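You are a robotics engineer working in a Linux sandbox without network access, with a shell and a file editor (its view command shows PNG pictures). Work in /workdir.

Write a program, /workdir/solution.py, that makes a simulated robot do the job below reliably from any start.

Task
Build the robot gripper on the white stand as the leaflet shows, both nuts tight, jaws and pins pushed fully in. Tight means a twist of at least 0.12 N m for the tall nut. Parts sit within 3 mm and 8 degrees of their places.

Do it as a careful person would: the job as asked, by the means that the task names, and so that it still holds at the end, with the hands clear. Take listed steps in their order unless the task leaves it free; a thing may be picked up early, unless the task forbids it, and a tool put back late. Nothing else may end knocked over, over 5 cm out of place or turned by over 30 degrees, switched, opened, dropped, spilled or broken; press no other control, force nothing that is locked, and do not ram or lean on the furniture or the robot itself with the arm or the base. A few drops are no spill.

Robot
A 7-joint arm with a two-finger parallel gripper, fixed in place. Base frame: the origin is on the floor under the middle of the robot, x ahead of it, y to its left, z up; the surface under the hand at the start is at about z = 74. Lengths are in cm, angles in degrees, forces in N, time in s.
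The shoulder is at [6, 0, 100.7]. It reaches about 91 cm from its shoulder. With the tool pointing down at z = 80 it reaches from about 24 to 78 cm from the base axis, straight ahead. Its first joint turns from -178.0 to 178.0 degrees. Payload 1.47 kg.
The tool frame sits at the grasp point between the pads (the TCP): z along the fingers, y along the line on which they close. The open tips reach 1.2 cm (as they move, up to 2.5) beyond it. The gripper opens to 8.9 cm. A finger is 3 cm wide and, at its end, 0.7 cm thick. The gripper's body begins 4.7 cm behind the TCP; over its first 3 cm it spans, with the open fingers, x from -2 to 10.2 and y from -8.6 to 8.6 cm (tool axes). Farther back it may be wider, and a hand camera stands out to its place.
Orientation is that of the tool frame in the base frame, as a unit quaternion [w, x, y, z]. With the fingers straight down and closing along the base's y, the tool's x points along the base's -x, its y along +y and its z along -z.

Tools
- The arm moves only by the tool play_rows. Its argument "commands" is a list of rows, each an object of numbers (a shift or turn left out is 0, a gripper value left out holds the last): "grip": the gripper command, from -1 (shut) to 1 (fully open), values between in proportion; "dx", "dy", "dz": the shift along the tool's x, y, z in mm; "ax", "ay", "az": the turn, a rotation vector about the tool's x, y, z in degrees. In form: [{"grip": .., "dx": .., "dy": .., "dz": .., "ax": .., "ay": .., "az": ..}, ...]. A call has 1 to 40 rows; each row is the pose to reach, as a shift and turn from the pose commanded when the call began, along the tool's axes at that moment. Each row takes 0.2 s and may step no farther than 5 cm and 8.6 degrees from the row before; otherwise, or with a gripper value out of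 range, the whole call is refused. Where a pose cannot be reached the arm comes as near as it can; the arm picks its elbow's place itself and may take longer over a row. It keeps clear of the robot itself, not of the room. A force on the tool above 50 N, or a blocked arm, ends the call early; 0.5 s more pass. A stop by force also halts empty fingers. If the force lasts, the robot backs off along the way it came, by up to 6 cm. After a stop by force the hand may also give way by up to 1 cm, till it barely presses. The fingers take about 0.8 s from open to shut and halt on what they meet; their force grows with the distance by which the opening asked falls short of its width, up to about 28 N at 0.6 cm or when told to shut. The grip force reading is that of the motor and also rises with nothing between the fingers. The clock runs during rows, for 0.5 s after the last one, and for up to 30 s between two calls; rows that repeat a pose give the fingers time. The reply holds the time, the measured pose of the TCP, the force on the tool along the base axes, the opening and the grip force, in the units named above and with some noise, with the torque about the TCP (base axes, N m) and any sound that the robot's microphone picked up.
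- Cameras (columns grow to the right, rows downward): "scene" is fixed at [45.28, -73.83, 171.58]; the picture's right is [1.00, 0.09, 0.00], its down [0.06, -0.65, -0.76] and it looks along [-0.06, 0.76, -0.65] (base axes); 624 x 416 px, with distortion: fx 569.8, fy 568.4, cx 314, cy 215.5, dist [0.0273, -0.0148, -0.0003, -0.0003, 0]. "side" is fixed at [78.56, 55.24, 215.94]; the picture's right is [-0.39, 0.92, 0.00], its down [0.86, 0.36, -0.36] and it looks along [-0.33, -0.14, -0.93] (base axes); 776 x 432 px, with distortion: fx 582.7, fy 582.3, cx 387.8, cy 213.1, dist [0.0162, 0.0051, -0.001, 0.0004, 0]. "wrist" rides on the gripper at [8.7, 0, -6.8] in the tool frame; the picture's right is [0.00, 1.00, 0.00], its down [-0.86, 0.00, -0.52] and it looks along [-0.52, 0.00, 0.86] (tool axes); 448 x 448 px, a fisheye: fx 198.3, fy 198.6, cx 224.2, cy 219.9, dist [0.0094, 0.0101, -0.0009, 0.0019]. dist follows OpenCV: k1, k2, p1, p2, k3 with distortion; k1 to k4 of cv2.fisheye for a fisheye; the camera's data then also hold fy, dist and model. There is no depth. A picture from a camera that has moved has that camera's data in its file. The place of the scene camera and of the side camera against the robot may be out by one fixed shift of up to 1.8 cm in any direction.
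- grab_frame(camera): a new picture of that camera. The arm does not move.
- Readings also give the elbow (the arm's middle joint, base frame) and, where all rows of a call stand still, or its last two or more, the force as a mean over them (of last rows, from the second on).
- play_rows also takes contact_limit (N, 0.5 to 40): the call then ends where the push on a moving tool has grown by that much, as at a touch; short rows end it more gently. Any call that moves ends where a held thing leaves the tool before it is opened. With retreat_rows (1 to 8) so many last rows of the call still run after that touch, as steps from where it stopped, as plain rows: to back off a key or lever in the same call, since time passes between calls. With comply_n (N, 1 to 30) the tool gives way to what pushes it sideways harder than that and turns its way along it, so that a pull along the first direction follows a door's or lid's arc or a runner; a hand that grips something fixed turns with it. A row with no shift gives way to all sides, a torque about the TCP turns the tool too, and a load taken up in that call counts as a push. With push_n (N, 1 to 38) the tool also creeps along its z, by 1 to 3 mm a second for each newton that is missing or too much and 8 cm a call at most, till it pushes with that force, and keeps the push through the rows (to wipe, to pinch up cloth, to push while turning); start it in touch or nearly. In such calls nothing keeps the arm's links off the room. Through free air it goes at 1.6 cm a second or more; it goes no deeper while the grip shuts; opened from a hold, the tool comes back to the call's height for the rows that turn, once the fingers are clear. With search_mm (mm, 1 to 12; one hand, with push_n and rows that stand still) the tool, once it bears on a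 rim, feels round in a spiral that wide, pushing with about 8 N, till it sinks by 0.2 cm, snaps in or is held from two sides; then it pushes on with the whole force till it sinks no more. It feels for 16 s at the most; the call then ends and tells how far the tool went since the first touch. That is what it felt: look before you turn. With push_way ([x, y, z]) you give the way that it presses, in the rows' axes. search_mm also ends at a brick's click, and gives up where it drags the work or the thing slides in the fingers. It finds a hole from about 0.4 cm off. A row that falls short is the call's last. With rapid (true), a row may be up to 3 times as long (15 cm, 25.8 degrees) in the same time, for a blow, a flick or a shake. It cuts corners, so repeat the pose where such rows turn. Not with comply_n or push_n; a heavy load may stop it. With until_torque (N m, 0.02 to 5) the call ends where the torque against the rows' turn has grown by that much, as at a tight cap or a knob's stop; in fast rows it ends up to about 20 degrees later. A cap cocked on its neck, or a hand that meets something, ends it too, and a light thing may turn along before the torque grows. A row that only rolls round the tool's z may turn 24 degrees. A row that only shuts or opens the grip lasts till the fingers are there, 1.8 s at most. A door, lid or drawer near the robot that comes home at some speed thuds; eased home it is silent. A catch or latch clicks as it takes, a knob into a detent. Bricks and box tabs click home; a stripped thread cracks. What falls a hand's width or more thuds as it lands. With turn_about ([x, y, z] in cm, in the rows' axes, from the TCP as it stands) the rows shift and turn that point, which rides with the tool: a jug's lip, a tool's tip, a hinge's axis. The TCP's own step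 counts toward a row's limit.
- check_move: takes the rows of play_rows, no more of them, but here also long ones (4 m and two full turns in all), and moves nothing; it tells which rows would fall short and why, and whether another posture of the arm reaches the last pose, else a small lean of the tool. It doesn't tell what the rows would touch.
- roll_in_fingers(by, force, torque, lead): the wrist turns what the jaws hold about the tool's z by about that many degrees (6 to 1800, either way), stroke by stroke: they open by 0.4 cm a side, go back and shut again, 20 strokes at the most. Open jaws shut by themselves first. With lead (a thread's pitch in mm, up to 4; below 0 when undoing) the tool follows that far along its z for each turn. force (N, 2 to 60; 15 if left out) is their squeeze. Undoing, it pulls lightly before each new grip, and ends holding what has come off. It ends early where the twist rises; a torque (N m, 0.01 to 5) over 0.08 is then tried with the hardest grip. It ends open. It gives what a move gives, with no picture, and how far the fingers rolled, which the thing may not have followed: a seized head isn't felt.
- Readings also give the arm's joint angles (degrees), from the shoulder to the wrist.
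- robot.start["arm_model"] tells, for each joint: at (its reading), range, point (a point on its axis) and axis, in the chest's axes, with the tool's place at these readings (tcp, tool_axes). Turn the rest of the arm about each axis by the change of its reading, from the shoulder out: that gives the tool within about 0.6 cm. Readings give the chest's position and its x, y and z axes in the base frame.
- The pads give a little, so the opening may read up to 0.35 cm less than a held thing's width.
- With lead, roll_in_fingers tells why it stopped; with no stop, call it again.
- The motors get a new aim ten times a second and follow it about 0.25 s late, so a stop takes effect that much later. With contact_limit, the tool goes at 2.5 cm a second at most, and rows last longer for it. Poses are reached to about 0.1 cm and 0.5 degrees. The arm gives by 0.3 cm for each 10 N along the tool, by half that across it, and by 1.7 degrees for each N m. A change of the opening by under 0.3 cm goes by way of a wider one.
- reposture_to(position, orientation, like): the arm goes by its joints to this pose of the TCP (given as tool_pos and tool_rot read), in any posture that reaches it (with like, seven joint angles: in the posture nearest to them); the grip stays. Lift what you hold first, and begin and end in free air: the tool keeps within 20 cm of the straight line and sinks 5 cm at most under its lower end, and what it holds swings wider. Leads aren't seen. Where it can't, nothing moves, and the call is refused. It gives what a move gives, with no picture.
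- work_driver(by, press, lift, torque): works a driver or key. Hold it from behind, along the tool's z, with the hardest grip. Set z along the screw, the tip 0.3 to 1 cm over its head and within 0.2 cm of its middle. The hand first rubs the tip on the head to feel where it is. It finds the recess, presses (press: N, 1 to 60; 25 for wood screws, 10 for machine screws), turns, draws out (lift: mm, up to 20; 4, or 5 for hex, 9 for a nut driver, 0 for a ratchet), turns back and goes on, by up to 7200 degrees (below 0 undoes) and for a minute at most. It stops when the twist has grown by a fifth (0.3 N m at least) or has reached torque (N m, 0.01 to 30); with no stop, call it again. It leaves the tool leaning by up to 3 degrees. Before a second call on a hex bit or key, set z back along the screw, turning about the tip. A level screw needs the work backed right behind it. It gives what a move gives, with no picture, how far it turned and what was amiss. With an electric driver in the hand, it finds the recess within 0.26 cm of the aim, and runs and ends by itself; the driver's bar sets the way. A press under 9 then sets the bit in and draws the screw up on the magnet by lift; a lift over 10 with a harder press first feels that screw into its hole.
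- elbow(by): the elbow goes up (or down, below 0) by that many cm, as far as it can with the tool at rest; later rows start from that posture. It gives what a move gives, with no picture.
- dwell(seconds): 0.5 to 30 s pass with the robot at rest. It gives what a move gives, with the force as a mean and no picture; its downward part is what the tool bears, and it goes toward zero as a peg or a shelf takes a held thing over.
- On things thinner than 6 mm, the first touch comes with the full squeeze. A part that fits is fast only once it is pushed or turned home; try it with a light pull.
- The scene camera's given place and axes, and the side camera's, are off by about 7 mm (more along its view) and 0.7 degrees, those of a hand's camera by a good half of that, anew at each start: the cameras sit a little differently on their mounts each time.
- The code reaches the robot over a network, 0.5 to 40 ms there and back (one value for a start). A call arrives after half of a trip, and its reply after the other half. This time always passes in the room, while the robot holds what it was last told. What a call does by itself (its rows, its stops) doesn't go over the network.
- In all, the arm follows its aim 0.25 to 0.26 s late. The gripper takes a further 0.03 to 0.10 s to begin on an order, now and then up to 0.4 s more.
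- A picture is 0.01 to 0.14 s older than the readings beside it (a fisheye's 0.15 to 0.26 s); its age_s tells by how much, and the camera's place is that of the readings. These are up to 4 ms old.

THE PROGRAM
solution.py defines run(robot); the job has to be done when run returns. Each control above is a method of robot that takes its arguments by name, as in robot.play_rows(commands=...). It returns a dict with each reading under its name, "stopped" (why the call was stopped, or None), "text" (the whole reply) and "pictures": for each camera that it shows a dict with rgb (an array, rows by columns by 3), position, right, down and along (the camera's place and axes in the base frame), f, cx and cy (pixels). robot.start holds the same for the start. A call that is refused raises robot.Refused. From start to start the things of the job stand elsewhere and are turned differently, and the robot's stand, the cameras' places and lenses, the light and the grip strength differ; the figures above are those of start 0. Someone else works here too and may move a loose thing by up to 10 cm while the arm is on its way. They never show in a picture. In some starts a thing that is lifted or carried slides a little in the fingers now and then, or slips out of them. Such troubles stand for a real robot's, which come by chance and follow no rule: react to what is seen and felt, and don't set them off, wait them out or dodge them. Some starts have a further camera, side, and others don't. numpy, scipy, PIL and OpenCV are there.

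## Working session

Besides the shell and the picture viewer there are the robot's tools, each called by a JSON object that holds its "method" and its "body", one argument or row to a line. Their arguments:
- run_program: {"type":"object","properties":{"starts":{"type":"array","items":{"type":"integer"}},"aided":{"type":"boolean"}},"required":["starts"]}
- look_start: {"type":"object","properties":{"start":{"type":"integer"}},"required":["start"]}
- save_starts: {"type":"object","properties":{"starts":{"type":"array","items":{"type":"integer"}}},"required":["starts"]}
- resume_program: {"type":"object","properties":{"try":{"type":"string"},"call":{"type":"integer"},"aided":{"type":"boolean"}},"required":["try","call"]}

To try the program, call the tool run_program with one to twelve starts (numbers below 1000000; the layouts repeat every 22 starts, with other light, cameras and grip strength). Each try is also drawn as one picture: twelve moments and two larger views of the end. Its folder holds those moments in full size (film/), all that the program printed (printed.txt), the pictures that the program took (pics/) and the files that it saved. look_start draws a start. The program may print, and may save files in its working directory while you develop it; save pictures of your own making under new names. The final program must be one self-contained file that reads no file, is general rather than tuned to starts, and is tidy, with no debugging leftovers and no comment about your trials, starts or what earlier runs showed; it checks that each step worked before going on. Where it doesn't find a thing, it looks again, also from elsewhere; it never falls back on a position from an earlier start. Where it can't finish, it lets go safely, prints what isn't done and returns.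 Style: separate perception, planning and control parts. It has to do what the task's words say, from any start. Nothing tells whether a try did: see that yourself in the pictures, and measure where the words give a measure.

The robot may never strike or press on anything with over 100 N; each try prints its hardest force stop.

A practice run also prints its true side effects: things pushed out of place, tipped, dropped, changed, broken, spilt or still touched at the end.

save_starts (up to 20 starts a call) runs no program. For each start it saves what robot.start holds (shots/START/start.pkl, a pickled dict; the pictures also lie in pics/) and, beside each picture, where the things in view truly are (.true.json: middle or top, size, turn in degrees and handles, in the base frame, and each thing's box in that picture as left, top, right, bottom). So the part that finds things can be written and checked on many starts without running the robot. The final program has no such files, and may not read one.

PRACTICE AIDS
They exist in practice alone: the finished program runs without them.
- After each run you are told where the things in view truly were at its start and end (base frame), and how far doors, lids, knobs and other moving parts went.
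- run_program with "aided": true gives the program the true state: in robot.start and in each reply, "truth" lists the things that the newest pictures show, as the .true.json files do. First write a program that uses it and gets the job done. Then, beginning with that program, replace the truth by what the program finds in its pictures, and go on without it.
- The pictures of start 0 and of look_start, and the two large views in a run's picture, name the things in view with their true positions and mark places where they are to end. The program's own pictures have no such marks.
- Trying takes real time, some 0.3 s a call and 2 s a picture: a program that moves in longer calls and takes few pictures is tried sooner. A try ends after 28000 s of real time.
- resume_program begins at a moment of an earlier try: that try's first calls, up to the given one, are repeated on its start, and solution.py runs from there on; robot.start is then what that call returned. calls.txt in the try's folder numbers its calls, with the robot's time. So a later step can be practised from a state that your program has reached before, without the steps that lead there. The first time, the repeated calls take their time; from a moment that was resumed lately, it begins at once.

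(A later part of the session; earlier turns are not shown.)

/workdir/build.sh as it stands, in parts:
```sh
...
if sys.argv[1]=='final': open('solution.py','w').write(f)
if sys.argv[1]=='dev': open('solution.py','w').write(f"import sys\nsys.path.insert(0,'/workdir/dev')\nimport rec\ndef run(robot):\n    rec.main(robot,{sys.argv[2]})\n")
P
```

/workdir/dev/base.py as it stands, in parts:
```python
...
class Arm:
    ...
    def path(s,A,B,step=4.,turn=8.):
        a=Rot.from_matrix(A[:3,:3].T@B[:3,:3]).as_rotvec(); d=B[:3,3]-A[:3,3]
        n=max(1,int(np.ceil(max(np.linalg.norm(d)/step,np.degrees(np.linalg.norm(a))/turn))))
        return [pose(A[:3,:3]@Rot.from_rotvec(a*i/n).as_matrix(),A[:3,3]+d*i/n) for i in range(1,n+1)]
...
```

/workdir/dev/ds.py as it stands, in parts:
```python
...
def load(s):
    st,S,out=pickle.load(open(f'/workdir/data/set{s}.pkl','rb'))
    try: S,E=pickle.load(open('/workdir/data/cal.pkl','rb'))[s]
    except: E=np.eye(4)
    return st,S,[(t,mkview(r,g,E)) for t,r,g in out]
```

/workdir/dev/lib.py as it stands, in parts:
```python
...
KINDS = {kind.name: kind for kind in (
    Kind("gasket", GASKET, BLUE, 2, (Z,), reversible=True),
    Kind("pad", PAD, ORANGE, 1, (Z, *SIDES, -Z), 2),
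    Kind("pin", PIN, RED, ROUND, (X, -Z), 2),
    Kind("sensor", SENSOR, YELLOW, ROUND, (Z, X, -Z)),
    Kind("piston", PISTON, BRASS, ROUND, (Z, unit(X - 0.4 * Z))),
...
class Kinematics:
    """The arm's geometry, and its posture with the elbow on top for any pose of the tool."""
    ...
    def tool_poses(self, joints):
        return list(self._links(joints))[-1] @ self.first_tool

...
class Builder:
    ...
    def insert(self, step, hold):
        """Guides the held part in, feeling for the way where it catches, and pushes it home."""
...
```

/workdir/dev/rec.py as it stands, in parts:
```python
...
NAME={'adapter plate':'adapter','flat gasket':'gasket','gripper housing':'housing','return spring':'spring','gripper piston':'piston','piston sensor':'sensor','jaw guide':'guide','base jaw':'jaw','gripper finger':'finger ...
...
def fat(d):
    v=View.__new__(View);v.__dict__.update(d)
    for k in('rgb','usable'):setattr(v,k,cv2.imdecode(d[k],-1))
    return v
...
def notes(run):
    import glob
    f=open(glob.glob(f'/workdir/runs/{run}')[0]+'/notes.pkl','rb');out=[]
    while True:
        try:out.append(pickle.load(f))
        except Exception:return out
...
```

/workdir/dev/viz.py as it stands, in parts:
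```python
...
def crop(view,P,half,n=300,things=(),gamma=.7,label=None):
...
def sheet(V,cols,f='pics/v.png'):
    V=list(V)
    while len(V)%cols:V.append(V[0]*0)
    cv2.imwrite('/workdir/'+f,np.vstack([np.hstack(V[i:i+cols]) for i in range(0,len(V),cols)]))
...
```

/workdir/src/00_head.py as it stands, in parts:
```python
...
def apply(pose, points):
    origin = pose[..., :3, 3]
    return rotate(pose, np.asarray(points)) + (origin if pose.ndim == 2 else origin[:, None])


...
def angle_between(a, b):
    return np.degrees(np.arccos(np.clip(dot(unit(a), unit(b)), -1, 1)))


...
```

```bash
cd /workdir; cat src/42_eyes.py src/43_builder.py; cat dev/rec.py; cat dev/lg.sh dev/mis.sh dev/ed.py dev/show.py
```

```text
class Eyes:
    """Takes the hand's camera about and keeps the scene up to date."""

    def __init__(self, hand):
        self.hand, self.arm, self.kinematics, self.scene = hand, hand.arm, hand.kinematics, hand.scene
        self.ruled_out = {kind: [] for kind in KINDS.values()}      # places of false sightings

    def look_from(self, poses):
        views = []
        for pose in poses:
            try:
                self.hand.fly_to(pose, OPEN_GAP)
            except Mishap as mishap:
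                note("noview", str(mishap))
                if self.arm.reading["stopped"]:
                    raise
                continue
            views.append(self.arm.picture())
        if len(views) < 2:
            raise Mishap("the place is out of the camera's reach")
        return views

    def look_at(self, point, **options):
        poses = viewpoints(self.kinematics, Obstacles(self.scene), point, **options)
        return self.look_from(poses[::-1] if self.arm.joints[6] > 0 else poses)

    def survey(self):
        """Measures the stand and the camera's mount, and finds the leaflet and the parts."""
        scene = self.scene
        wide = self.look_from(survey_poses(self.kinematics, scene.stand))
        bench = refine(BENCH, find_stand_roughly(wide)[0], wide, (8, 6, 5, 4, 3, 3))
        scene.stand, self.arm.grey = levelled(bench), mat_grey(wide, bench)
        for view in wide:
            view.grey = self.arm.grey
        scene.leaflet = find_leaflet(wide, scene.stand)
        close = [view for slant in (12, 46)
                 for view in self.look_at(apply(scene.stand, 2 * Z), slant=slant, count=4, distance=19)]
        stand = refine(STAND, bench, close, (6, 5, 4, 4))
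        (stand, *_), self.arm.camera_error = calibrate(
            [(STAND, stand), *((mat, bench) for mat in MATS)], wide + close, (6, 5, 4, 3, 3, 2, 2, 1.5, 1.5))
        scene.stand = shift(0, 0, 0.05) @ levelled(stand)
        scene.leaflet = find_leaflet(wide, scene.stand)
        self.spot_missing(wide + close[4:])

    def spot_missing(self, views, parts=None):
        for part in parts or self.scene.parts:
            if part.pose is None and (fit := spot(part.kind, views, self.scene, self.ruled_out[part.kind])):
                part.pose = fit.pose
                note("spot", part.kind.name, fit.edges, fit.colour, things=[(part.kind.name, fit.pose)])

    def seek(self, part):
        """Looks for a missing part round its last known place, and then all over the table."""
        if part.last_seen is not None:
            self.spot_missing(self.look_at(np.r_[part.last_seen[:2], TABLE_Z + 1], count=4, distance=25), [part])
            part.last_seen = None
        if part.pose is None:
            offset = shift(*np.random.uniform(-5, 5, 2), np.random.uniform(-3, 0))
            views = self.look_from(survey_poses(self.kinematics, self.scene.stand @ offset))
            note("resurvey", views=views)
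            self.spot_missing(views)
            if part.pose is None:
                self.ruled_out[part.kind].clear()
                for other in self.scene.loose():
                    other.lose()
                self.spot_missing(views)
        if part.pose is None:
            raise Mishap(f"the {part.kind.name} is nowhere to be seen")

    def review(self, views, point, *trusted):
        """Follows up the loose parts round a point that are no longer where they were. Returns
        whether there were any."""
        moved = []
        for part in self.scene.loose():
            if part not in trusted and np.linalg.norm((part.middle - point)[:2]) < 16:
                if chosen := best_views(views, part.middle, 2):
                    finder = Finder(part.kind, chosen, self.scene, part)
                    fit = finder.evidence(part.pose)
                    if fit.quality < 0.3: note("review", part.kind.name, fit.edges, fit.colour, fit.shown, things=[(part.kind.name, part.pose)])
                    if fit.shown > 0.6 and fit.quality < ABSENT_QUALITY:
                        moved.append(part)
        for part in moved:
            part.lose()
        if moved:
            self.spot_missing(views, moved)
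        return bool(moved)

    def locate(self, part):
        """Measures a loose part's pose from near by."""
        if part.pose is None:
            self.seek(part)
        place = apply(part.pose, part.kind.mark)
        views = self.look_at(part.middle)
        self.review(views, place, part)
        finder = Finder(part.kind, views, self.scene, part)
        fit = finder.search(place, 0.5, usual_lean(part.kind), [part.pose])
        if fit.quality < SURE_QUALITY - 0.08 and fit.colour > -0.5:
            note("unsure", part.kind.name, fit.edges, fit.colour, things=[(part.kind.name, fit.pose)])
            fit = finder.search(place, 1.3, 60, [fit.pose])
        note("locate", part.kind.name, fit.edges, fit.colour, *separation(fit.pose, part.pose), views=views, things=[(part.kind.name, fit.pose)])
        if fit.quality < LEAST_QUALITY:
            part.lose()
            self.ruled_out[part.kind].append(place)
            self.spot_missing(views, [part])
            raise Mishap(f"the {part.kind.name} is not where it was seen")
        part.pose = fit.pose
        self.ruled_out[part.kind].clear()

    def confirm(self, part):
        """Makes sure with one more picture that a part still lies where it was measured."""
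        view = self.arm.picture()
        fit = Finder(part.kind, [view], self.scene, part).evidence(part.pose)
        note("before", fit.edges, fit.colour, fit.shown, views=[view], things=[(part.kind.name, part.pose)])
        if fit.shown > 0.5 and fit.quality < ABSENT_QUALITY:
            raise Mishap(f"the {part.kind.name} has been moved")

    def watch_held(self, tag):
        view = self.arm.picture()
        note(tag, self.arm.gap, views=[view], things=[(self.hand.held.kind.name, self.arm.measured @ self.hand.in_hand)])

    def inspect(self, step, part):
        """Finds a part at its seat or on its way there; if it is not there, it counts as missing."""
        scene, seat = self.scene, step.seat_in(self.scene)
        middle = apply(seat, part.kind.solid.middle)
        views = self.look_at(middle, slant=step.slant)
        finder = Finder(part.kind, views, scene, part)
        guess = max(map(finder.evidence, step.poses_on_way(scene)), key=lambda fit: fit.score).pose
        fit = max((finder.evidence(refine(part.kind.solid, pose, views, hidden_by=finder.others))
                   for pose in (seat, guess)), key=lambda fit: fit.score)
        part.pose = fit.pose
        note("check", fit.edges, fit.colour, fit.shown, np.array(step.misfit(part, scene)), views=views, things=[(step.kind, fit.pose)])
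        if fit.quality < ABSENT_QUALITY:
            part.lose()
        return views

    def follow_supports(self, views):
        """Measures anew the fitted parts on which others are still to sit."""
        scene = self.scene
        needed = {step.support for step in STEPS if step.title not in scene.fitted}
        for step in STEPS:
            if step.title in needed and step.title in scene.fitted:
                part = scene.fitted[step.title]
                pose = refine(part.kind.solid, part.pose, views, (2, 2, 1.5), LEVEL_ONLY, scene.things(part))
                note("support", step.title, (inverse(part.pose) @ pose)[:3, 3], rotation_vector(inverse(part.pose) @ pose)[2], things=[(step.kind, pose)])
                part.pose = pose
ATTEMPTS = 12
SEATED = 0.17
NUT_TORQUE = 0.2


class Builder:
    """Carries out the leaflet's steps, and checks each one by touch and by sight."""

    def __init__(self, arm, kinematics, scene):
        self.arm, self.kinematics, self.scene = arm, kinematics, scene
        self.planner = Planner(kinematics, scene)
        self.hand = Hand(arm, kinematics, scene)
        self.eyes = Eyes(self.hand)

    def attempt(self, title, action, *arguments):
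        """Repeats an action till it reports success, and tidies up after each mishap."""
        for _ in range(ATTEMPTS):
            try:
                self.free_hand()
                if action(*arguments):
                    return True
            except Mishap as mishap:
                print(f"{title}: {mishap}")
                note("MISHAP", str(mishap))
        return False

    def free_hand(self):
        """Puts down whatever is still in the hand."""
        hand, part = self.hand, self.hand.held
        if part and hand.has_lost_part():
            part.last_seen, hand.held = self.arm.pose[:3, 3], None
        elif part:
            hold = self.planner.put_back(part, hand.in_hand, hand.width)
            if not hold:
                raise Mishap(f"there is no place to put down the {part.kind.name}")
            hand.set_down(hold)

    def take(self, part, hold):
        self.hand.hover(hold)
        self.eyes.confirm(part)
        self.hand.grasp(part, hold)
        self.eyes.watch_held("held")

    def shift_aside(self, part, transfer):
        """Brings a part to a spot on the table, if that is still free."""
        spot = apply(transfer.leave.part, part.kind.solid.middle)
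        if self.eyes.review(self.eyes.look_at(spot, count=2, distance=22), spot):
            raise Mishap("something on the table has been moved")
        self.take(part, transfer.take)
        self.hand.lift()
        self.hand.set_down(transfer.leave)

    def clear_stand(self, part):
        """Takes a part away from the stand's side while that is still easy."""
        if part.pose is not None and self.planner.will_be_walled_in(part):
            self.eyes.locate(part)
            if transfer := self.planner.set_aside(part):
                note("plan", part.kind.name, "walled", transfer.cost, transfer.take.width)
                self.shift_aside(part, transfer)
        return True

    def work_on(self, step):
        """Makes one move toward a step. Returns whether the step is done."""
        part = self.planner.part_for(step)
        self.eyes.locate(part)
        move = self.planner.next_move(step, part)
        if move and move.part is not part:
            self.eyes.locate(move.part)
            move = self.planner.next_move(step, part)
        if not move:
            raise Mishap(f"the hand has no room at the {part.kind.name}")
        note("plan", move.part.kind.name, move.final, move.transfer.cost, move.transfer.take.width, angle_between(move.transfer.take.tool[:3, 2], -Z), angle_between(move.transfer.leave.tool[:3, 2], -Z))
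        if not move.final:
            self.shift_aside(move.part, move.transfer)
            return False
        begun, hold = step.has_begun(part, self.scene), move.transfer.leave
        self.take(part, move.transfer.take)
        if not begun:
            self.hand.lift()
            self.eyes.watch_held("lifted")
            self.hand.fly_to(shift(-(step.travel + 1) * step.way_in(self.scene)) @ self.hand.aim(hold))
            self.eyes.watch_held("ready")
        self.insert(step, hold)
        if step.screwed:
            self.screw_down(step, hold)
        self.hand.release(hold.opening)
        return self.accept(step, part)

    def insert(self, step, hold):
        """Guides the held part in, feeling for the way where it catches, and pushes it home."""
        arm, way, goal = self.arm, step.way_in(self.scene), self.hand.aim(hold)

        def short_by(distance):
            return shift(-distance * way) @ goal

        def remaining():
            return (goal[:3, 3] - arm.measured[:3, 3]) @ way

        for spiral in (3, 5):
            entry = step.travel - 0.4
            if remaining() < entry or not arm.move(short_by(entry), step=0.15, contact_limit=5):
                arm.move(short_by(-0.2 if step.push else 0), step=0.4, contact_limit=5)
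            note("in", arm.reading["stopped"] is not None, remaining(), arm.reading["ft_force"])
            if step.push and remaining() < 0.6:
                arm.press(way, step.push)
                note("push", remaining(), arm.reading["ft_force"], arm.reading.get("heard"))
            if remaining() > SEATED:
                arm.press(way, max(step.push, 8), search_mm=spiral)
                note("search", arm.reading["stopped"], remaining(), arm.reading["ft_force"], arm.reading.get("heard"))
            if remaining() < SEATED + 0.1:
                return
            self.hand.go(shift((remaining() - step.travel - 1) * way) @ arm.pose, step=0.5)
            self.hand.go(short_by(step.travel + 1))
        raise Mishap("the part does not go in")

    def screw_down(self, step, hold):
        """Turns the nut down by its head, with the fingertips clear of the guide, till it is tight."""
        arm = self.arm
        self.hand.held.pose, self.hand.held = hold.part, None
        arm.set_gap(hold.opening)
        tcp = hold.part[:3, 3] + (1.85 + tip_reach(hold.width)) * Z
        self.hand.go(shift(tcp - arm.pose[:3, 3]) @ arm.pose)
        for _ in range(5):
            report = arm.roll(by=1800, force=15, torque=NUT_TORQUE, lead=1.0)
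            note("roll", arm.reading["fingers rolled"], report, tcp - arm.measured[:3, 3])
            if "torque asked for" in report:
                return
        self.hand.release(hold.opening)
        raise Mishap("the nut does not come tight")

    def accept(self, step, part):
        """Looks whether a part sits in its place and, if so, counts its step as done."""
        views = self.eyes.inspect(step, part)
        if part.pose is None or not step.is_seated(part, self.scene):
            raise Mishap("the part does not sit in its place")
        part.pose = step.squared(part.pose, self.scene)
        self.scene.fitted[step.title] = part
        self.eyes.follow_supports(views)
        self.eyes.review(views, part.middle)
        return True

    def push_home(self, step):
        """Pushes a fitted part against its stop with the shut fingers."""
        touch, way = step.pushing_pose(self.kinematics, self.scene), step.way_in(self.scene)
        self.hand.fly_to(shift(-1.0 * way) @ touch, gap=0)
        self.arm.move(shift(0.5 * way) @ touch, step=0.15, contact_limit=4)
        self.arm.press(way, 10)
        note("home", step.title, (self.arm.measured[:3, 3] - touch[:3, 3]) @ way, self.arm.reading["ft_force"])
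        self.hand.go(shift(-1.0 * way) @ self.arm.pose, step=0.5)
        return True

    def build(self):
        for part in self.scene.parts:
            self.attempt("clearing the stand", self.clear_stand, part)
        for step in STEPS:
            note("STEP", STEPS.index(step), step.title)
            if step.title not in self.scene.fitted and not self.attempt(step.title, self.work_on, step):
                return
        note("STEP", 17, "home")
        for step in reversed(STEPS):
            if step.tail:
                self.attempt(step.title, self.push_home, step)
        self.hand.fly_to(waiting_pose(self.scene.stand), OPEN_GAP)


def run(robot):
    stand, _ = find_stand_roughly([View(picture) for picture in robot.start["pictures"].values()])
    scene = Scene(stand, stand @ shift(0, 18, TABLE_IN_STAND))
    builder = Builder(Arm(robot), Kinematics(robot.start), scene)
    note("BUILDER", builder=builder)
    builder.eyes.survey()
    note("STEP", -1, "surveyed")
    builder.build()
"""development harness: logs notes/calls, saves builder state before each step"""
import os;os.environ['OPENBLAS_NUM_THREADS']='1'
import lib,pickle,time,resource,numpy as np,cv2,copy
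np.set_printoptions(precision=2,suppress=True,linewidth=200)
from lib import *
NAME={'adapter plate':'adapter','flat gasket':'gasket','gripper housing':'housing','return spring':'spring','gripper piston':'piston','piston sensor':'sensor','jaw guide':'guide','base jaw':'jaw','gripper finger':'finger','locking pin':'pin','finger pad':'pad','tall nut':'nut'}
def slim(v):
    d={k:x for k,x in v.__dict__.items() if k not in('tones','colour_bins','edge_distances')}
    for k in('rgb','usable'):d[k]=cv2.imencode('.png',d[k])[1]
    return d
def fat(d):
    v=View.__new__(View);v.__dict__.update(d)
    for k in('rgb','usable'):setattr(v,k,cv2.imdecode(d[k],-1))
    return v
def state(b):
    s=b.scene;return dict(stand=s.stand,leaflet=s.leaflet,poses=[p.pose for p in s.parts],fitted={k:s.parts.index(p) for k,p in s.fitted.items()},E=b.arm.camera_error,grey=b.arm.grey,pose=b.arm.pose)
def scene_of(d):
    s=Scene(d['stand'],d['leaflet'])
    for p,T in zip(s.parts,d['poses']):p.pose=T
    s.fitted={k:s.parts[i] for k,i in d['fitted'].items()};return s
def notes(run):
    import glob
    f=open(glob.glob(f'/workdir/runs/{run}')[0]+'/notes.pkl','rb');out=[]
    while True:
        try:out.append(pickle.load(f))
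        except Exception:return out
class Rec:
    def __init__(s,r):s.r=r;s.start=r.start;s.Refused=r.Refused;s.n=0;s.clock=0;s.truth=r.start.get('truth');s.f=open('rec.txt','w')
    def __getattr__(s,k):
        def call(**kw):
            a={x:(len(y) if x=='commands' else np.round(y,2).tolist() if isinstance(y,list) else y) for x,y in kw.items()}
            try:r=getattr(s.r,k)(**kw)
            except s.Refused as e:print('REFUSED',k,a,e,file=s.f,flush=True);raise
            s.n+=1;s.clock=r.get('clock',s.clock)
            if k=='grab_frame':s.truth=r.get('truth')
            print(s.n,k,a,'=>',r.get('stopped') or '',' | '.join(l for l in r['text'].split('\n') if not l.startswith(('chest','elbow','joints allow','truth')))[:900] if k!='grab_frame' else '',file=s.f,flush=True)
            return r
        return call
def main(robot,resume=None,first=0,last=99):
    R=Rec(robot);log=open('log.txt','w');nf=open('notes.pkl','wb');st=int(os.getcwd().split('start')[-1].split('_')[0]);B=[];cnt=[0]
    class Done(BaseException):pass
    def note(tag,*a,views=None,things=(),builder=None,**kw):
        if builder:B.append(builder);return
        if tag=='STEP':kw['kin']=B[0].kinematics;a+=(resource.getrusage(0).ru_maxrss//1000,)
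        t=' '.join(f'{x:.2f}' if isinstance(x,(float,np.floating)) else str(x).strip() for x in a)
        for k,T in things:
            c=[x for x in R.truth or () if NAME.get(x['name'])==k];m=apply(T,KINDS[k].solid.middle)
            if c:
                x=min(c,key=lambda x:np.linalg.norm(x['centre']-m));t+=f" TRUE{x['centre']-m} tilt {x['tilt']}/{angle_between(T[:3,2],Z):.0f}"
        print(f'#{cnt[0]} c{R.n} t{R.clock:.0f} cpu{time.process_time():.0f}',tag,t,file=log,flush=True);cnt[0]+=1
        pickle.dump(dict(tag=tag,a=a,n=R.n,views=[slim(v) for v in views or ()],things=things,truth=R.truth,state=state(B[0]) if B else None,**kw),nf);nf.flush()
        if tag=='STEP' and a[0]>=last:raise Done
    lib.note=note
    try:
        if resume:
            d=[n for n in notes(f'{resume}_start{st}') if n['tag']=='STEP' and n['a'][0]==first][0];R.n=d['n'];K=d['kin'];d=d['state']
            b=Builder(Arm(R),K,scene_of(d));b.arm.camera_error,b.arm.grey,b.arm.pose=d['E'],d['grey'],d['pose'];B.append(b);b.build()
        else:lib.run(R)
        B[0].arm.picture()
    except Done:pass
    note('END')
#!/bin/bash
# lg.sh RUN START from to [exclude-regex]
awk -v a=$3 -v b=$4 '{n=substr($1,2)+0} n>=a&&n<=b' /workdir/runs/$1_start$2/log.txt | grep -v -E "^#[0-9]+ c[0-9]+ t[0-9]+ cpu[0-9]+ (${5:-held|lifted|before}) " | sed 's/ cpu[0-9]*//; s/ t[0-9]* / /; s/  */ /g; s/ c[0-9]* / /; s/\([ \[-]\)0\./\1./g; s/TRUE//; s/ None//g' | cut -c1-130
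#!/bin/bash
# mis.sh RUN START before after maxlines: context of mishaps
grep -v -E " (support|roll|review) " /workdir/runs/$1_start$2/log.txt | grep -B${3:-3} -A${4:-0} -E "MISHAP" | grep -v "nut does not come" | sed 's/ cpu[0-9]*//; s/ t[0-9]* / /; s/  */ /g' | cut -c1-150 | head -${5:-30}
def sub(f,a,b,n=1):
    f='/workdir/src/'+f if not f.startswith('/') else f
    import glob
    f=glob.glob(f+'*')[0]
    s=open(f).read();assert s.count(a)>=1,(f,a);assert n==0 or s.count(a)==n,(f,a,s.count(a));open(f,'w').write(s.replace(a,b))
def between(f,a,b,new):
    import glob;f=glob.glob('/workdir/src/'+f+'*')[0];s=open(f).read();i=s.index(a);j=s.index(b,i) if b else len(s);open(f,'w').write(s[:i]+new+s[j:])
"""show.py RUN half px  note-indices... : crops of the notes' views with overlays"""
from viz import *
from rec import notes,fat,scene_of
def show(items,half,n,cols=None,plain=False):
    V=[];C={}
    for run,i in items:
        N=C.setdefault(run,None) or notes(run);C[run]=N;d=N[i]
        th=[(KINDS[k].solid,T) for k,T in d['things']];c=apply(th[0][1],th[0][0].middle)
        for v in map(fat,d['views']):V.append(crop(v,c,half,n,() if plain else th,label=f"{run.split('start')[-1]}#{i} {d['tag']}"))
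    sheet(V,cols or max(1,1260//n))
if __name__=='__main__':
    show([(sys.argv[1],int(i)) for i in sys.argv[4:]],abs(float(sys.argv[2])),int(sys.argv[3]),plain=float(sys.argv[2])<0)
```

```bash
cd /workdir; ls runs | tr '\n' ' '; ls runs/010_start15; grep -h REFUSED runs/010_start{6,7,15}/rec.txt | awk 'NR%6==1' | cut -c1-420 | head -14; cat dev/viz.py dev/slips.py
```

```text
003_start19 004_start19 005_start11 005_start6 006_start0 006_start10 006_start13 006_start14 006_start15 006_start17 006_start2 006_start20 006_start3 006_start7 006_start8 006_start9 007_start10 008_start10 008_start9 009_start10 010_start0 010_start1 010_start13 010_start15 010_start2 010_start3 010_start4 010_start5 010_start6 010_start7 010_start8 calls.txt
film
film.png
log.txt
notes.pkl
pics
printed.txt
rec.txt
solution.py
REFUSED reposture_to {'position': [52.95, 20.91, 85.43], 'orientation': [0.35, 0.61, -0.61, 0.35], 'like': [42.87, 47.95, 0.0, 77.33, -40.34, 101.05, 142.39]} it found no way there; nothing moved
REFUSED reposture_to {'position': [52.95, 20.91, 94.43], 'orientation': [0.35, 0.61, -0.61, 0.35], 'like': [43.48, 41.07, 0.0, 74.55, -41.6, 108.69, 136.26]} it found no way there; nothing moved
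REFUSED reposture_to {'position': [52.95, 20.91, 94.43], 'orientation': [0.35, 0.61, -0.61, 0.35], 'like': [43.48, 41.07, 0.0, 74.55, -41.6, 108.69, 136.26]} it found no way there; nothing moved
REFUSED reposture_to {'position': [52.95, 20.91, 94.43], 'orientation': [0.35, 0.61, -0.61, 0.35], 'like': [43.48, 41.07, 0.0, 74.55, -41.6, 108.69, 136.26]} it found no way there; nothing moved
REFUSED reposture_to {'position': [55.27, 15.11, 86.58], 'orientation': [0.3, 0.69, -0.53, 0.4], 'like': [93.65, 33.93, -55.0, 100.1, -52.91, 84.34, 138.52]} it found no way there; nothing moved
REFUSED reposture_to {'position': [57.16, 35.85, 107.01], 'orientation': [-0.26, 0.75, 0.52, 0.32], 'like': [-53.16, 6.89, 80.0, 106.78, 52.95, 42.65, -74.71]} it found no way there; nothing moved
REFUSED reposture_to {'position': [51.58, 28.43, 97.75], 'orientation': [-0.13, 0.77, 0.62, -0.03], 'like': [-53.73, 17.58, 80.0, 92.52, 13.82, 76.83, -55.06]} it found no way there; nothing moved
REFUSED reposture_to {'position': [51.52, 9.67, 99.88], 'orientation': [0.19, 0.8, 0.46, -0.33], 'like': [-54.31, 28.27, 80.0, 78.26, -25.3, 111.01, -35.42]} it found no way there; nothing moved
REFUSED reposture_to {'position': [31.62, 34.38, 167.8], 'orientation': [-0.09, 0.22, 0.5, 0.83], 'like': [17.82, -23.9, 53.7, 82.24, 32.47, 6.64, -102.24]} it found no way there; nothing moved
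import os
os.environ['OPENBLAS_NUM_THREADS']='1'
from lib import *
import pickle,time,sys
np.set_printoptions(precision=2,suppress=True,linewidth=200)
def crop(view,P,half,n=300,things=(),gamma=.7,label=None):
    P=np.array(P,float);z=unit(P-view.eye);x=unit(np.cross(z,Z));y=np.cross(z,x);D=np.linalg.norm(P-view.eye)
    u=(np.arange(n)-(n-1)/2)*2*half/n
    im=look_up(view.rgb,view.project(P+u[None,:,None]*x+u[:,None,None]*y),cv2.INTER_CUBIC)
    im=np.ascontiguousarray((255*(im/255.)**gamma).astype(np.uint8)[...,::-1])
    for k,(s,T) in enumerate(things):
        q=apply(T,seen_outline(s,T,view)[0])-view.eye
        uv=np.stack([q@x,q@y],-1)/(q@z)[:,None]*D*n/2/half+(n-1)/2
        for a,b in uv[(q@z)>1]:
            if 0<=a<n-1 and 0<=b<n-1: im[int(b):int(b)+1+(n>250),int(a):int(a)+1+(n>250)]=[(0,0,255),(255,0,255),(0,255,255),(255,128,0)][k%4]
    if label is not None: cv2.putText(im,str(label),(3,13),0,.45,(0,0,0),3);cv2.putText(im,str(label),(3,13),0,.45,(255,255,255))
    return im
def sheet(V,cols,f='pics/v.png'):
    V=list(V)
    while len(V)%cols:V.append(V[0]*0)
    cv2.imwrite('/workdir/'+f,np.vstack([np.hstack(V[i:i+cols]) for i in range(0,len(V),cols)]))
SOL={'adapter plate':ADAPTER,'flat gasket':GASKET,'gripper housing':HOUSING,'return spring':SPRING,'gripper piston':PISTON,'piston sensor':SENSOR,'jaw guide':GUIDE,'base jaw':JAW,'gripper finger':FINGER,'locking pin':PIN,'finger pad':PAD,'tall nut':NUT,'nut':NUT,'stand':STAND}
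def crop_ray(view,P,half,n,uv):
    P=np.array(P,float);z=unit(P-view.eye);x=unit(np.cross(z,Z));y=np.cross(z,x)
    u=(np.array(uv)-(n-1)/2)*2*half/n
    return unit(P+u[0]*x+u[1]*y-view.eye)@view.pose[:3,:3]
def tri(obs):
    A=np.zeros((3,3));b=np.zeros(3)
    for v,r in obs:
        r=v.pose[:3,:3]@r;M=np.eye(3)-np.outer(r,r);A+=M;b+=M@v.eye
    p=np.linalg.solve(A,b)
    return p,np.concatenate([np.cross(v.pose[:3,:3]@r,p-v.eye) for v,r in obs])
import sys,re,glob,numpy as np
np.set_printoptions(precision=1,suppress=True)
def calls(d):
    out=[]
    for l in open(d+'/rec.txt'):
        m=re.match(r'(\d+) (\w+) .*clock: ([\d.]+) \| tool_pos: (\[.*?\]).*finger_gap: ([-\d.]+)',l)
        if m:out.append((int(m[1]),m[2],float(m[3]),np.array(eval(m[4])),float(m[5]),l))
    return out
if __name__=='__main__':
  for d in sorted(glob.glob(f'../runs/{sys.argv[1]}_start*')):
    C=calls(d);L=[l.split() for l in open(d+'/log.txt')]
    shuts=[(int(l[1][1:]),l[5],i) for i,l in enumerate(L) if len(l)>5 and l[4]=='shut']
    for i,c in enumerate(C):
        if 'left the tool' in c[5]:
            k=max(j for j,s in enumerate(shuts) if s[0]<c[0]);s=shuts[k];g=[x for x in C if x[0]==s[0]][0];p=[l for l in L[:s[2]] if l[4]=='plan'][-1]
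            print(d.split('start')[1],f'grasp{k}',p[5:9],c[0],c[1],f'dt {c[2]-g[2]:.1f} call {c[2]-C[i-1][2]:.1f} moved',c[3]-g[3],'in call',c[3]-C[i-1][3],'gap',g[4],c[4])
```

```bash
cd /workdir; for s in 6 7 15; do echo == $s; n=$(grep -n REFUSED runs/010_start$s/rec.txt | head -1 | cut -d: -f1); sed -n "$((n-2)),$((n))p;$((n+6)),$((n+7))p" runs/010_start$s/rec.txt | sed 's/ft_force.*finger_gap/gap/; s/tool_rot: [^|]*|//' | cut -c1-400; done; grep -c REFUSED runs/010_start*/rec.txt; cd dev; python3 -c "
import pickle,numpy as np
np.set_printoptions(precision=2,suppress=True)
from rec import *
K=[n for n in notes('010_start0') if n['tag']=='STEP'][0]['kin'];print(K.limits.T,K.hand,K.upper_arm,K.forearm)
import re,glob
J=np.array([eval(m) for f in glob.glob('../runs/010*/rec.txt') for m in re.findall(r'joint angles: (\[.*?\])',open(f).read())])
print(np.percentile(J,[0,1,5,50,95,99,100],axis=0))
H=np.histogram2d(J[:,5],J[:,6],[np.arange(-30,131,10),np.arange(-180,181,20)])[0];print(H.astype(int))
"
```

```text
== 6
665 play_rows {'commands': 4} =>  clock: 1128.1 | tool_pos: [52.34, 19.88, 81.91] |  gap: 1.64 | grip_force: 27.8 | joint angles: [34.9, 21.7, -1.1, 117.0, -38.8, 51.8, -56.8]
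666 play_rows {'commands': 2} =>  clock: 1129.1 | tool_pos: [52.23, 19.84, 85.31] |  gap: 1.64 | grip_force: 28.1 | joint angles: [34.6, 17.8, -0.3, 116.5, -37.0, 55.6, -59.7]
REFUSED reposture_to {'position': [52.95, 20.91, 85.43], 'orientation': [0.35, 0.61, -0.61, 0.35], 'like': [42.87, 47.95, 0.0, 77.33, -40.34, 101.05, 142.39]} it found no way there; nothing moved
667 play_rows {'commands': 23} =>  clock: 1133.8 | tool_pos: [52.76, 20.63, 85.42] |  gap: 1.64 | grip_force: 27.7 | joint angles: [2.2, 78.6, 82.7, 71.0, -90.9, 139.8, -175.2] | out of reach, approached as far as the arm can: row 20 (row 20: joint 7 at its end (1 is at the shoulder); short by 0.1 cm and 6.0 degrees)
668 dwell {'seconds': 1.0} =>  clock: 1135.3 | tool_pos: [52.75, 20.65, 85.41] |  gap: 1.64 | grip_force: 27.8 | joint angles: [2.2, 78.6, 82.6, 71.0, -90.8, 139.7, -175.2]
== 7
482 play_rows {'commands': 4} =>  clock: 629.6 | tool_pos: [50.92, 24.42, 81.95] |  gap: 1.47 | grip_force: 27.8 | joint angles: [38.1, 24.1, 1.4, 113.0, -37.5, 55.6, -53.8]
483 play_rows {'commands': 2} =>  clock: 630.5 | tool_pos: [51.1, 24.37, 86.53] |  gap: 1.47 | grip_force: 28.1 | joint angles: [37.5, 19.6, 2.3, 111.3, -35.0, 60.8, -58.1]
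REFUSED reposture_to {'position': [55.27, 15.11, 86.58], 'orientation': [0.3, 0.69, -0.53, 0.4], 'like': [38.65, 33.93, 0.0, 100.1, -52.91, 84.34, 138.52]} it found no way there; nothing moved
484 play_rows {'commands': 25} =>  clock: 635.4 | tool_pos: [54.35, 17.13, 86.61] |  gap: 1.47 | grip_force: 28.2 | joint angles: [-7.3, 69.8, 78.1, 87.5, -90.0, 131.0, -175.5] | out of reach, approached as far as the arm can: row 21 (row 21: joint 7 at its end (1 is at the shoulder); short by 0.6 cm and 9.0 degrees)
485 dwell {'seconds': 1.0} =>  clock: 637.0 | tool_pos: [54.34, 17.08, 86.62] |  gap: 1.47 | grip_force: 27.9 | joint angles: [-7.5, 69.7, 78.1, 87.6, -89.9, 130.9, -175.4]
== 15
1001 play_rows {'commands': 1} =>  clock: 2813.6 | tool_pos: [48.8, 7.93, 96.95] |  gap: 2.09 | grip_force: 28.0 | joint angles: [19.9, -13.1, 9.8, 141.4, 119.4, -21.1, -98.4]
1002 play_rows {'commands': 1} =>  clock: 2814.5 | tool_pos: [48.83, 7.79, 99.83] |  gap: 2.09 | grip_force: 27.9 | joint angles: [28.0, -14.5, 0.0, 135.3, 131.2, -25.7, -114.0]
REFUSED reposture_to {'position': [57.16, 35.85, 107.01], 'orientation': [-0.26, 0.75, 0.52, 0.32], 'like': [26.84, 6.89, 0.0, 106.78, 52.95, 42.65, -74.71]} it found no way there; nothing moved
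1003 play_rows {'commands': 11} =>  clock: 2818.3 | tool_pos: [56.69, 33.88, 106.57] |  gap: 2.09 | grip_force: 27.8 | joint angles: [168.2, -79.2, -56.8, 75.9, 93.8, -77.0, -175.5] | out of reach, approached as far as the arm can: row 11 (row 11: joint 7 at its end (1 is at the shoulder); short by 2.1 cm and 5.0 degrees)
REFUSED reposture_to {'position': [51.58, 28.43, 97.75], 'orientation': [-0.13, 0.77, 0.62, -0.03], 'like': [26.27, 17.58, 0.0, 92.52, 13.82, 76.83, -55.06]} it found no way there; nothing moved
runs/010_start0/rec.txt:0
runs/010_start1/rec.txt:0
runs/010_start13/rec.txt:51
runs/010_start15/rec.txt:24
runs/010_start2/rec.txt:0
runs/010_start3/rec.txt:0
runs/010_start4/rec.txt:0
runs/010_start5/rec.txt:0
runs/010_start6/rec.txt:19
runs/010_start7/rec.txt:8
runs/010_start8/rec.txt:0
[[-175. -116. -175.   -3. -175.  -95. -175.]
 [ 175.  118.  175.  181.  175.  178.  175.]] [-7.59 -0.01 24.68] (29.3031856101871+5.249865174171484j) (34.25473960711045-7.749567129823809j)
[[ -60.9   -82.1   -93.2    45.    -90.9   -82.   -175.6 ]
 [ -36.96  -19.9    -7.5    58.    -37.7    23.16 -156.16]
 [ -16.4    -9.9    -3.2    71.    -16.7    32.2  -118.9 ]
 [  34.7    14.1     0.9   116.3    -0.2    50.9     2.4 ]
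 [  82.7    46.8    12.4   146.3    15.3    72.9   129.5 ]
 [  99.56   54.78   24.26  159.1    24.68   83.14  160.7 ]
 [ 170.8    78.6    92.5   179.9   131.2   142.7   175.5 ]]
[[  0   0   0   1   1   0   0   3   0   0   0   0   0   0   0   0   0   0]
 [  0   0   0   0   0   1   0   2   0   0   0   0   0   0   0   0   0   0]
 [  0   0   0   0   0   0   0   2   0   0   0   0   0   0   0   0   0   0]
 [  0   0   0   1   0   0   0   0   0   1   0   0   0   0   0   0   0   0]
 [  0   7   0   0   0   0   0   1   0   0   0   5   8   0   3   0   0   0]
 [  3  11  13  24   9  14   8  22  25  21  15  53  21   8   6  20  11  12]
 [  2  15  29  59  28  39  26  18 205 178  39  50  35  56  45  22   4   7]
 [  9  19  56 288 212  92  89  28 556 621 108  85 109 244 354  22  99  30]
 [  7  67  27 192 295 158  98  53 462 495  82  80 140 313 287  68  47  25]
 [  8  67  44  31 170  52  55  47 159 188  62 125  58 148  49  44  61  14]
 [  8   6  14   7   2   8  32  66  80  95  49  88   3   5   0  12   8   7]
 [  0   3   4   2   0   0  11  18  15  15  14   7   1   0   0  10   1   2]
 [  0   5   0   0   0   0   0   3   9   8   1   0   0   0   0   0   0   0]
 [  0   0   1   0   0   0   0   0   0   0   0   0   0   0   0   1  10   0]
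 [  0   0   0   0   0   0   0   1   0   0   0   0   0   0   0   0   2   0]
 [  0   0   0   0   0   0   0   0   1   0   0   0   0   0   0   0   0   0]]
```

```bash
cd /workdir; cat > solution.py <<'E'
import sys
sys.path.insert(0,'/workdir/dev')
from lib import *
np.set_printoptions(precision=1,suppress=True,linewidth=200)
def run(robot):
    K=Kinematics(robot.start);f=open('log.txt','w')
    def go(j):
        j=np.array(j,float);T=K.tool_poses(j[None])[0];x,y,z,w=Rotation.from_matrix(T[:3,:3]).as_quat()
        try:
            r=robot.reposture_to(position=T[:3,3].tolist(),orientation=[w,x,y,z],like=j.tolist());print(j,T[:3,3],'ok',r['clock'],r['joint angles'],r['stopped'],file=f,flush=True)
        except robot.Refused as e:print(j,T[:3,3],'REFUSED',e,file=f,flush=True)
    go([43,10,0,95,0,76,0])
    for j in ([43,20,0,75,-41,108,136],[43,20,0,75,-41,80,136],[43,20,0,75,-41,108,90],[43,20,0,75,-41,108,110],[43,20,0,75,-41,108,160],[43,20,0,75,-20,108,136],[43,20,0,75,0,108,136],[43,20,0,75,41,108,-136],[43,20,0,75,41,108,136],[43,20,0,75,-41,108,-136],[43,20,0,75,-41,108,0],[43.48, 41.07, 0.0, 74.55, -41.6, 108.69, 60],[43.48, 41.07, 0.0, 74.55, -41.6, 108.69, 120],[43.48, 41.07, 0.0, 74.55, -41.6, 108.69, 136.26],[43.48, 41.07, 0.0, 74.55, -41.6, 108.69, 160]):go(j)
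    go([43,10,0,95,0,76,0])
    for d in (1,3,6,12,24):go([43+d,10,0,95,0,76,0]);go([43,10,0,95,0,76,0])
E
```

```text
(no output)
```

{"method": "run_program", "body": {
  "starts": [6],
  "aided": true
}}

```text
start 6: the program ran to its end; ended at 58 s after 27 calls; force stops 0; side effects: none; picture: runs/011_start6/film.png
truly, at the start (base frame, cm): adapter plate middle [57.9, -2.9, 75.3], turned -39.0 degrees; flat gasket middle [61.0, 7.5, 75.8], turned -90.0 degrees; gripper housing middle [57.2, 16.1, 76.6], turned -119.0 degrees; return spring middle [43.0, 15.4, 74.8], turned 165.0 degrees; gripper piston middle [71.8, 16.0, 75.7], turned 121.0 degrees; piston sensor middle [42.7, -21.7, 76.2], turned 11.0 degrees; jaw guide middle [61.0, -35.5, 75.8], turned -90.0 degrees; base jaw middle [66.6, -17.1, 76.0], turned 127.0 degrees; gripper finger middle [48.1, -34.4, 77.9], turned -15.0 degrees; locking pin middle [41.4, -30.7, 74.7], turned -177.0 degrees; finger pad middle [40.2, -48.1, 75.0], turned 172.0 degrees; base jaw middle [41.3, -63.2, 76.0], turned 8.0 degrees; gripper finger middle [58.6, -47.5, 77.9], turned -151.0 degrees; locking pin middle [46.3, -59.8, 74.7], turned 2.0 degrees; finger pad middle [54.3, -41.4, 75.8], turned 7.0 degrees; tall nut middle [53.7, -12.7, 76.3], turned -7.0 degrees
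truly, at the end (base frame, cm): adapter plate middle [57.9, -2.9, 75.3], turned -39.0 degrees; flat gasket middle [61.0, 7.5, 75.8], turned -90.0 degrees; gripper housing middle [57.2, 16.1, 76.6], turned -119.0 degrees; return spring middle [43.0, 15.4, 74.8], turned 165.0 degrees; gripper piston middle [71.8, 16.0, 75.7], turned 121.0 degrees; piston sensor middle [42.7, -21.7, 76.2], turned 11.0 degrees; jaw guide middle [61.0, -35.5, 75.8], turned -90.0 degrees; base jaw middle [66.6, -17.1, 76.0], turned 127.0 degrees; gripper finger middle [48.1, -34.4, 77.9], turned -15.0 degrees; locking pin middle [41.4, -30.7, 74.7], turned -177.0 degrees; finger pad middle [40.2, -48.1, 75.0], turned 172.0 degrees; base jaw middle [41.3, -63.2, 76.0], turned 8.0 degrees; gripper finger middle [58.6, -47.5, 77.9], turned -151.0 degrees; locking pin middle [46.3, -59.8, 74.7], turned 2.0 degrees; finger pad middle [54.3, -41.4, 75.8], turned 7.0 degrees; tall nut middle [53.7, -12.7, 76.3], turned -7.0 degrees
```

```bash
cd /workdir; cat runs/011_start6/log.txt | cut -c1-170
```

```text
[43. 10.  0. 95.  0. 76.  0.] [ 44.4  35.8 102.5] ok 3.1 [43.0, 10.0, 0.1, 94.9, 0.0, 76.2, -0.1] None
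[ 43.  20.   0.  75. -41. 108. 136.] [ 52.4  20.1 111.8] ok 6.5 [43.6, 19.9, -0.8, 75.1, -40.7, 107.8, 136.2] None
[ 43.  20.   0.  75. -41.  80. 136.] [ 60.1  29.9 112.9] ok 7.7 [41.9, 20.3, 1.7, 74.5, -41.6, 80.7, 136.4] None
[ 43.  20.   0.  75. -41. 108.  90.] [ 52.4  20.1 111.8] ok 9.4 [40.8, 19.9, 2.9, 75.1, -41.8, 108.4, 90.6] None
[ 43.  20.   0.  75. -41. 108. 110.] [ 52.4  20.1 111.8] ok 10.5 [42.3, 20.1, 1.0, 74.7, -41.2, 108.4, 110.3] None
[ 43.  20.   0.  75. -41. 108. 160.] [ 52.4  20.1 111.8] ok 12.2 [45.9, 20.2, -3.8, 74.9, -40.1, 107.6, 159.2] None
[ 43.  20.   0.  75. -20. 108. 136.] [ 46.6  25.8 107. ] ok 13.4 [41.5, 20.0, 2.0, 75.0, -20.6, 108.1, 136.2] None
[ 43.  20.   0.  75.   0. 108. 136.] [ 40.4  32.1 105.5] ok 14.5 [42.3, 20.0, 1.1, 74.9, -0.4, 108.1, 136.3] None
[  43.   20.    0.   75.   41.  108. -136.] [ 29.3  44.9 111.8] ok 20.5 [40.4, 19.9, 3.6, 75.2, 39.9, 107.3, -135.4] None
[ 43.  20.   0.  75.  41. 108. 136.] [ 29.3  44.9 111.8] ok 26.5 [45.8, 20.0, -3.8, 74.9, 41.9, 108.6, 135.5] None
[  43.   20.    0.   75.  -41.  108. -136.] [ 52.4  20.1 111.8] ok 32.5 [40.2, 20.1, 3.8, 74.8, -42.0, 108.7, -135.4] None
[ 43.  20.   0.  75. -41. 108.   0.] [ 52.4  20.1 111.8] ok 35.9 [43.0, 20.0, 0.1, 75.2, -41.2, 107.9, 0.1] None
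[ 43.5  41.1   0.   74.5 -41.6 108.7  60. ] [53.  20.9 94.4] ok 37.8 [44.9, 41.1, -2.2, 74.8, -40.7, 108.1, 59.4] None
[ 43.5  41.1   0.   74.5 -41.6 108.7 120. ] [53.  20.9 94.4] ok 39.7 [43.7, 41.0, -0.2, 74.7, -41.7, 108.7, 119.8] None
[ 43.5  41.1   0.   74.5 -41.6 108.7 136.3] [53.  20.9 94.4] ok 40.9 [43.5, 40.9, -0.1, 74.6, -41.4, 108.6, 136.3] None
[ 43.5  41.1   0.   74.5 -41.6 108.7 160. ] [53.  20.9 94.4] ok 42.1 [43.0, 41.1, 0.7, 74.6, -42.0, 108.9, 160.4] None
[43. 10.  0. 95.  0. 76.  0.] [ 44.4  35.8 102.5] ok 45.9 [41.8, 10.2, 1.5, 94.7, -0.5, 76.4, 0.5] None
[44. 10.  0. 95.  0. 76.  0.] [ 43.8  36.5 102.5] ok 46.7 [42.3, 10.2, 2.0, 94.6, -0.6, 76.4, 0.6] None
[43. 10.  0. 95.  0. 76.  0.] [ 44.4  35.8 102.5] ok 47.4 [41.6, 10.2, 1.6, 94.7, -0.2, 76.3, 0.2] None
[46. 10.  0. 95.  0. 76.  0.] [ 42.5  37.8 102.5] ok 48.2 [43.1, 10.2, 3.1, 94.8, -0.5, 76.3, 0.3] None
[43. 10.  0. 95.  0. 76.  0.] [ 44.4  35.8 102.5] ok 49.1 [41.3, 10.3, 1.8, 94.6, -0.3, 76.3, 0.1] None
[49. 10.  0. 95.  0. 76.  0.] [ 40.5  39.6 102.5] ok 49.9 [44.5, 10.2, 4.9, 94.7, -0.9, 76.3, 0.8] None
[43. 10.  0. 95.  0. 76.  0.] [ 44.4  35.8 102.5] ok 50.8 [40.9, 10.2, 2.3, 94.7, -0.4, 76.3, 0.1] None
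[55. 10.  0. 95.  0. 76.  0.] [ 36.1  43.  102.5] ok 52.4 [52.7, 9.8, 2.3, 95.2, -0.2, 75.8, 0.1] None
[43. 10.  0. 95.  0. 76.  0.] [ 44.4  35.8 102.5] ok 54.1 [45.7, 9.8, -2.7, 95.3, 0.4, 75.8, 0.0] None
[67. 10.  0. 95.  0. 76.  0.] [ 26.5  48.3 102.5] ok 56.1 [64.8, 10.2, 2.4, 94.7, -0.5, 76.3, 0.4] None
[43. 10.  0. 95.  0. 76.  0.] [ 44.4  35.8 102.5] ok 58.0 [43.4, 10.1, -0.4, 94.8, 0.1, 76.1, 0.0] None
```

```bash
cd /workdir; n=$(grep -n REFUSED runs/010_start6/rec.txt | head -1 | cut -d: -f1); sed -n "$((n+8)),$((n+32))p" runs/010_start6/rec.txt | grep -v "REFUSED.*like': \[[-0-9.]*, [-0-9.]*, -\?[358]" | sed 's/ft_force.*finger_gap/gap/; s/tool_rot: [^|]*|//; s/.orientation[^]]*],//' | cut -c1-300; cd dev; python3 -c "
from rec import *
K=[n for n in notes('010_start6') if n['tag']=='STEP'][0]['kin']
for a,b in(([34.6, 17.8, -0.3, 116.5, -37.0, 55.6, -59.7],[42.87, 47.95, 0.0, 77.33, -40.34, 101.05, 142.39]),([37.5, 19.6, 2.3, 111.3, -35.0, 60.8, -58.1],[38.65, 33.93, 0.0, 100.1, -52.91, 84.34, 138.52])):
  T=K.tool_poses(np.linspace(a,b,7));print(np.c_[T[:,:3,3],T[:,:3,2]])
"
```

```text
669 play_rows {'commands': 1} =>  clock: 1136.3 | tool_pos: [52.07, 20.63, 87.27] |  gap: 1.64 | grip_force: 27.5 | joint angles: [1.6, 76.7, 83.5, 72.3, -88.7, 141.0, -174.4]
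670 play_rows {'commands': 2} =>  clock: 1137.2 | tool_pos: [52.12, 20.57, 89.02] |  gap: 1.64 | grip_force: 27.9 | joint angles: [1.8, 74.9, 83.7, 71.3, -87.7, 141.8, -175.2] | out of reach, approached as far as the arm can: row 2 (row 2: joint 7 at its end (1 is at the shoulder); short by 1.3 cm a
671 play_rows {'commands': 2} =>  clock: 1138.0 | tool_pos: [52.15, 20.47, 89.53] |  gap: 1.64 | grip_force: 27.3 | joint angles: [1.7, 74.4, 83.8, 71.3, -87.4, 142.0, -175.4] | out of reach, approached as far as the arm can: row 1 (row 1: joint 7 at its end (1 is at the shoulder); short by 1.5 cm a
REFUSED reposture_to {'position': [52.95, 20.91, 94.43],  'like': [43.48, 41.07, 0.0, 74.55, -41.6, 108.69, 136.26]} it found no way there; nothing moved
672 play_rows {'commands': 4} =>  clock: 1138.8 | tool_pos: [52.15, 20.46, 89.51] |  gap: 1.64 | grip_force: 28.3 | joint angles: [1.7, 74.4, 83.8, 71.3, -87.4, 142.0, -175.4] | out of reach, approached as far as the arm can: row 1 (row 1: joint 7 at its end (1 is at the shoulder); short by 1.3 cm a
673 dwell {'seconds': 1.0} =>  clock: 1140.4 | tool_pos: [52.15, 20.46, 89.51] |  gap: 1.64 | grip_force: 28.1 | joint angles: [1.7, 74.4, 83.8, 71.3, -87.4, 142.0, -175.4]
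REFUSED reposture_to {'position': [52.95, 20.91, 94.43],  'like': [43.48, 41.07, 0.0, 74.55, -41.6, 108.69, 136.26]} it found no way there; nothing moved
674 play_rows {'commands': 1} =>  clock: 1141.3 | tool_pos: [52.15, 20.46, 89.51] |  gap: 1.64 | grip_force: 27.5 | joint angles: [1.7, 74.4, 83.8, 71.3, -87.4, 142.0, -175.4]
675 dwell {'seconds': 1.0} =>  clock: 1142.8 | tool_pos: [52.15, 20.46, 89.51] |  gap: 1.64 | grip_force: 28.2 | joint angles: [1.7, 74.4, 83.8, 71.3, -87.4, 142.0, -175.4]
676 play_rows {'commands': 1} =>  clock: 1143.6 | tool_pos: [52.1, 20.31, 90.1] |  gap: 1.64 | grip_force: 27.8 | joint angles: [1.6, 73.8, 83.9, 70.9, -86.9, 142.4, -175.4] | out of reach, approached as far as the arm can: row 1 (row 1: joint 7 at its end (1 is at the shoulder); short by 0.4 cm and
677 play_rows {'commands': 2} =>  clock: 1144.4 | tool_pos: [52.02, 20.12, 91.15] |  gap: 1.64 | grip_force: 27.6 | joint angles: [1.0, 72.8, 84.6, 71.0, -85.9, 142.7, -175.2] | out of reach, approached as far as the arm can: row 1 (row 1: joint 7 at its end (1 is at the shoulder); short by 1.0 cm a
678 reposture_to {'position': [49.72, 22.89, 87.69],  'like': [22.24, 56.94, 42.3, 72.78, -63.75, 125.7, -19.47]} =>  clock: 1148.5 | tool_pos: [49.7, 22.9, 87.64] |  gap: 1.64 | grip_force: 27.3 | joint angles: [21.8, 57.0, 43.0, 73.1, -64.1, 125.7, -19.3]
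REFUSED reposture_to {'position': [52.95, 20.91, 94.43],  'like': [43.48, 41.07, 0.0, 74.55, -41.6, 108.69, 136.26]} it found no way there; nothing moved
679 reposture_to {'position': [52.95, 20.91, 94.43],  'like': [13.48, 41.07, 30.0, 74.55, -41.6, 108.69, 136.26]} =>  clock: 1153.1 | tool_pos: [52.96, 20.94, 94.44] |  gap: 1.64 | grip_force: 27.7 | joint angles: [28.3, 43.7, 24.0, 73.0, -53.1, 116.4, 142.3]
680 play_rows {'commands': 5} =>  clock: 1154.6 | tool_pos: [52.98, 20.94, 79.52] |  gap: 1.64 | grip_force: 28.2 | joint angles: [29.6, 56.5, 20.2, 74.8, -52.8, 104.7, 151.7]
[[52.26 19.83 85.33  0.23 -0.44 -0.87]
 [53.   19.84 85.12  0.2  -0.53 -0.82]
 [53.52 19.9  85.01  0.16 -0.61 -0.77]
 [53.78 20.04 84.99  0.12 -0.69 -0.72]
 [53.79 20.24 85.06  0.08 -0.76 -0.65]
 [53.51 20.54 85.21  0.04 -0.82 -0.58]
 [52.95 20.91 85.43  0.   -0.87 -0.5 ]]
[[51.12 24.37 86.58  0.24 -0.44 -0.87]
 [51.76 22.71 86.13  0.23 -0.52 -0.82]
 [52.43 21.07 85.87  0.23 -0.59 -0.77]
 [53.13 19.46 85.79  0.23 -0.66 -0.71]
 [53.85 17.91 85.88  0.22 -0.73 -0.65]
 [54.57 16.45 86.15  0.22 -0.78 -0.58]
 [55.29 15.11 86.58  0.23 -0.84 -0.5 ]]
```

```bash
cd /workdir/dev; cat > h1.py <<'E'
from rec import *
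import sys
rows=[]
for s in (0,1,2,3,4,5,6,7,8,13,15):
    for i,d in enumerate(notes(f'010_start{s}')):
        if d['tag'] in('held','ready'):
            k,T=d['things'][0];c=[x for x in d['truth'] or () if NAME.get(x['name'])==k];m=apply(T,KINDS[k].solid.middle)
            x=min(c,key=lambda x:np.linalg.norm(x['centre']-m)) if c else None
            e=x['centre']-m if x else np.full(3,np.nan)
            rows.append((s,i,d['tag'],k,T,d['views'][0],d['state'],e,(x['tilt']-angle_between(T[:3,2],Z)) if x else 0))
pickle.dump(rows,open('../data/held.pkl','wb'));print(len(rows))
E
python3 h1.py; cat > h2.py <<'E'
from rec import *
from viz import crop,sheet
R=pickle.load(open('../data/held.pkl','rb'))
V=[];seen=set()
for s,i,tag,k,T,v,st,e,t in R:
    if tag=='ready' and ((s==0 and k not in seen) or 0.2<np.linalg.norm(e)<2):
        if s==0:seen.add(k)
        V.append(crop(fat(v),apply(T,KINDS[k].solid.middle),KINDS[k].solid.reach+.8,180,[(KINDS[k].solid,T)],label=f'{s}#{i} {e[2]:.2f} {t:.0f}'))
sheet(V[:35],7)
E
python3 h2.py
```

```text
398
```

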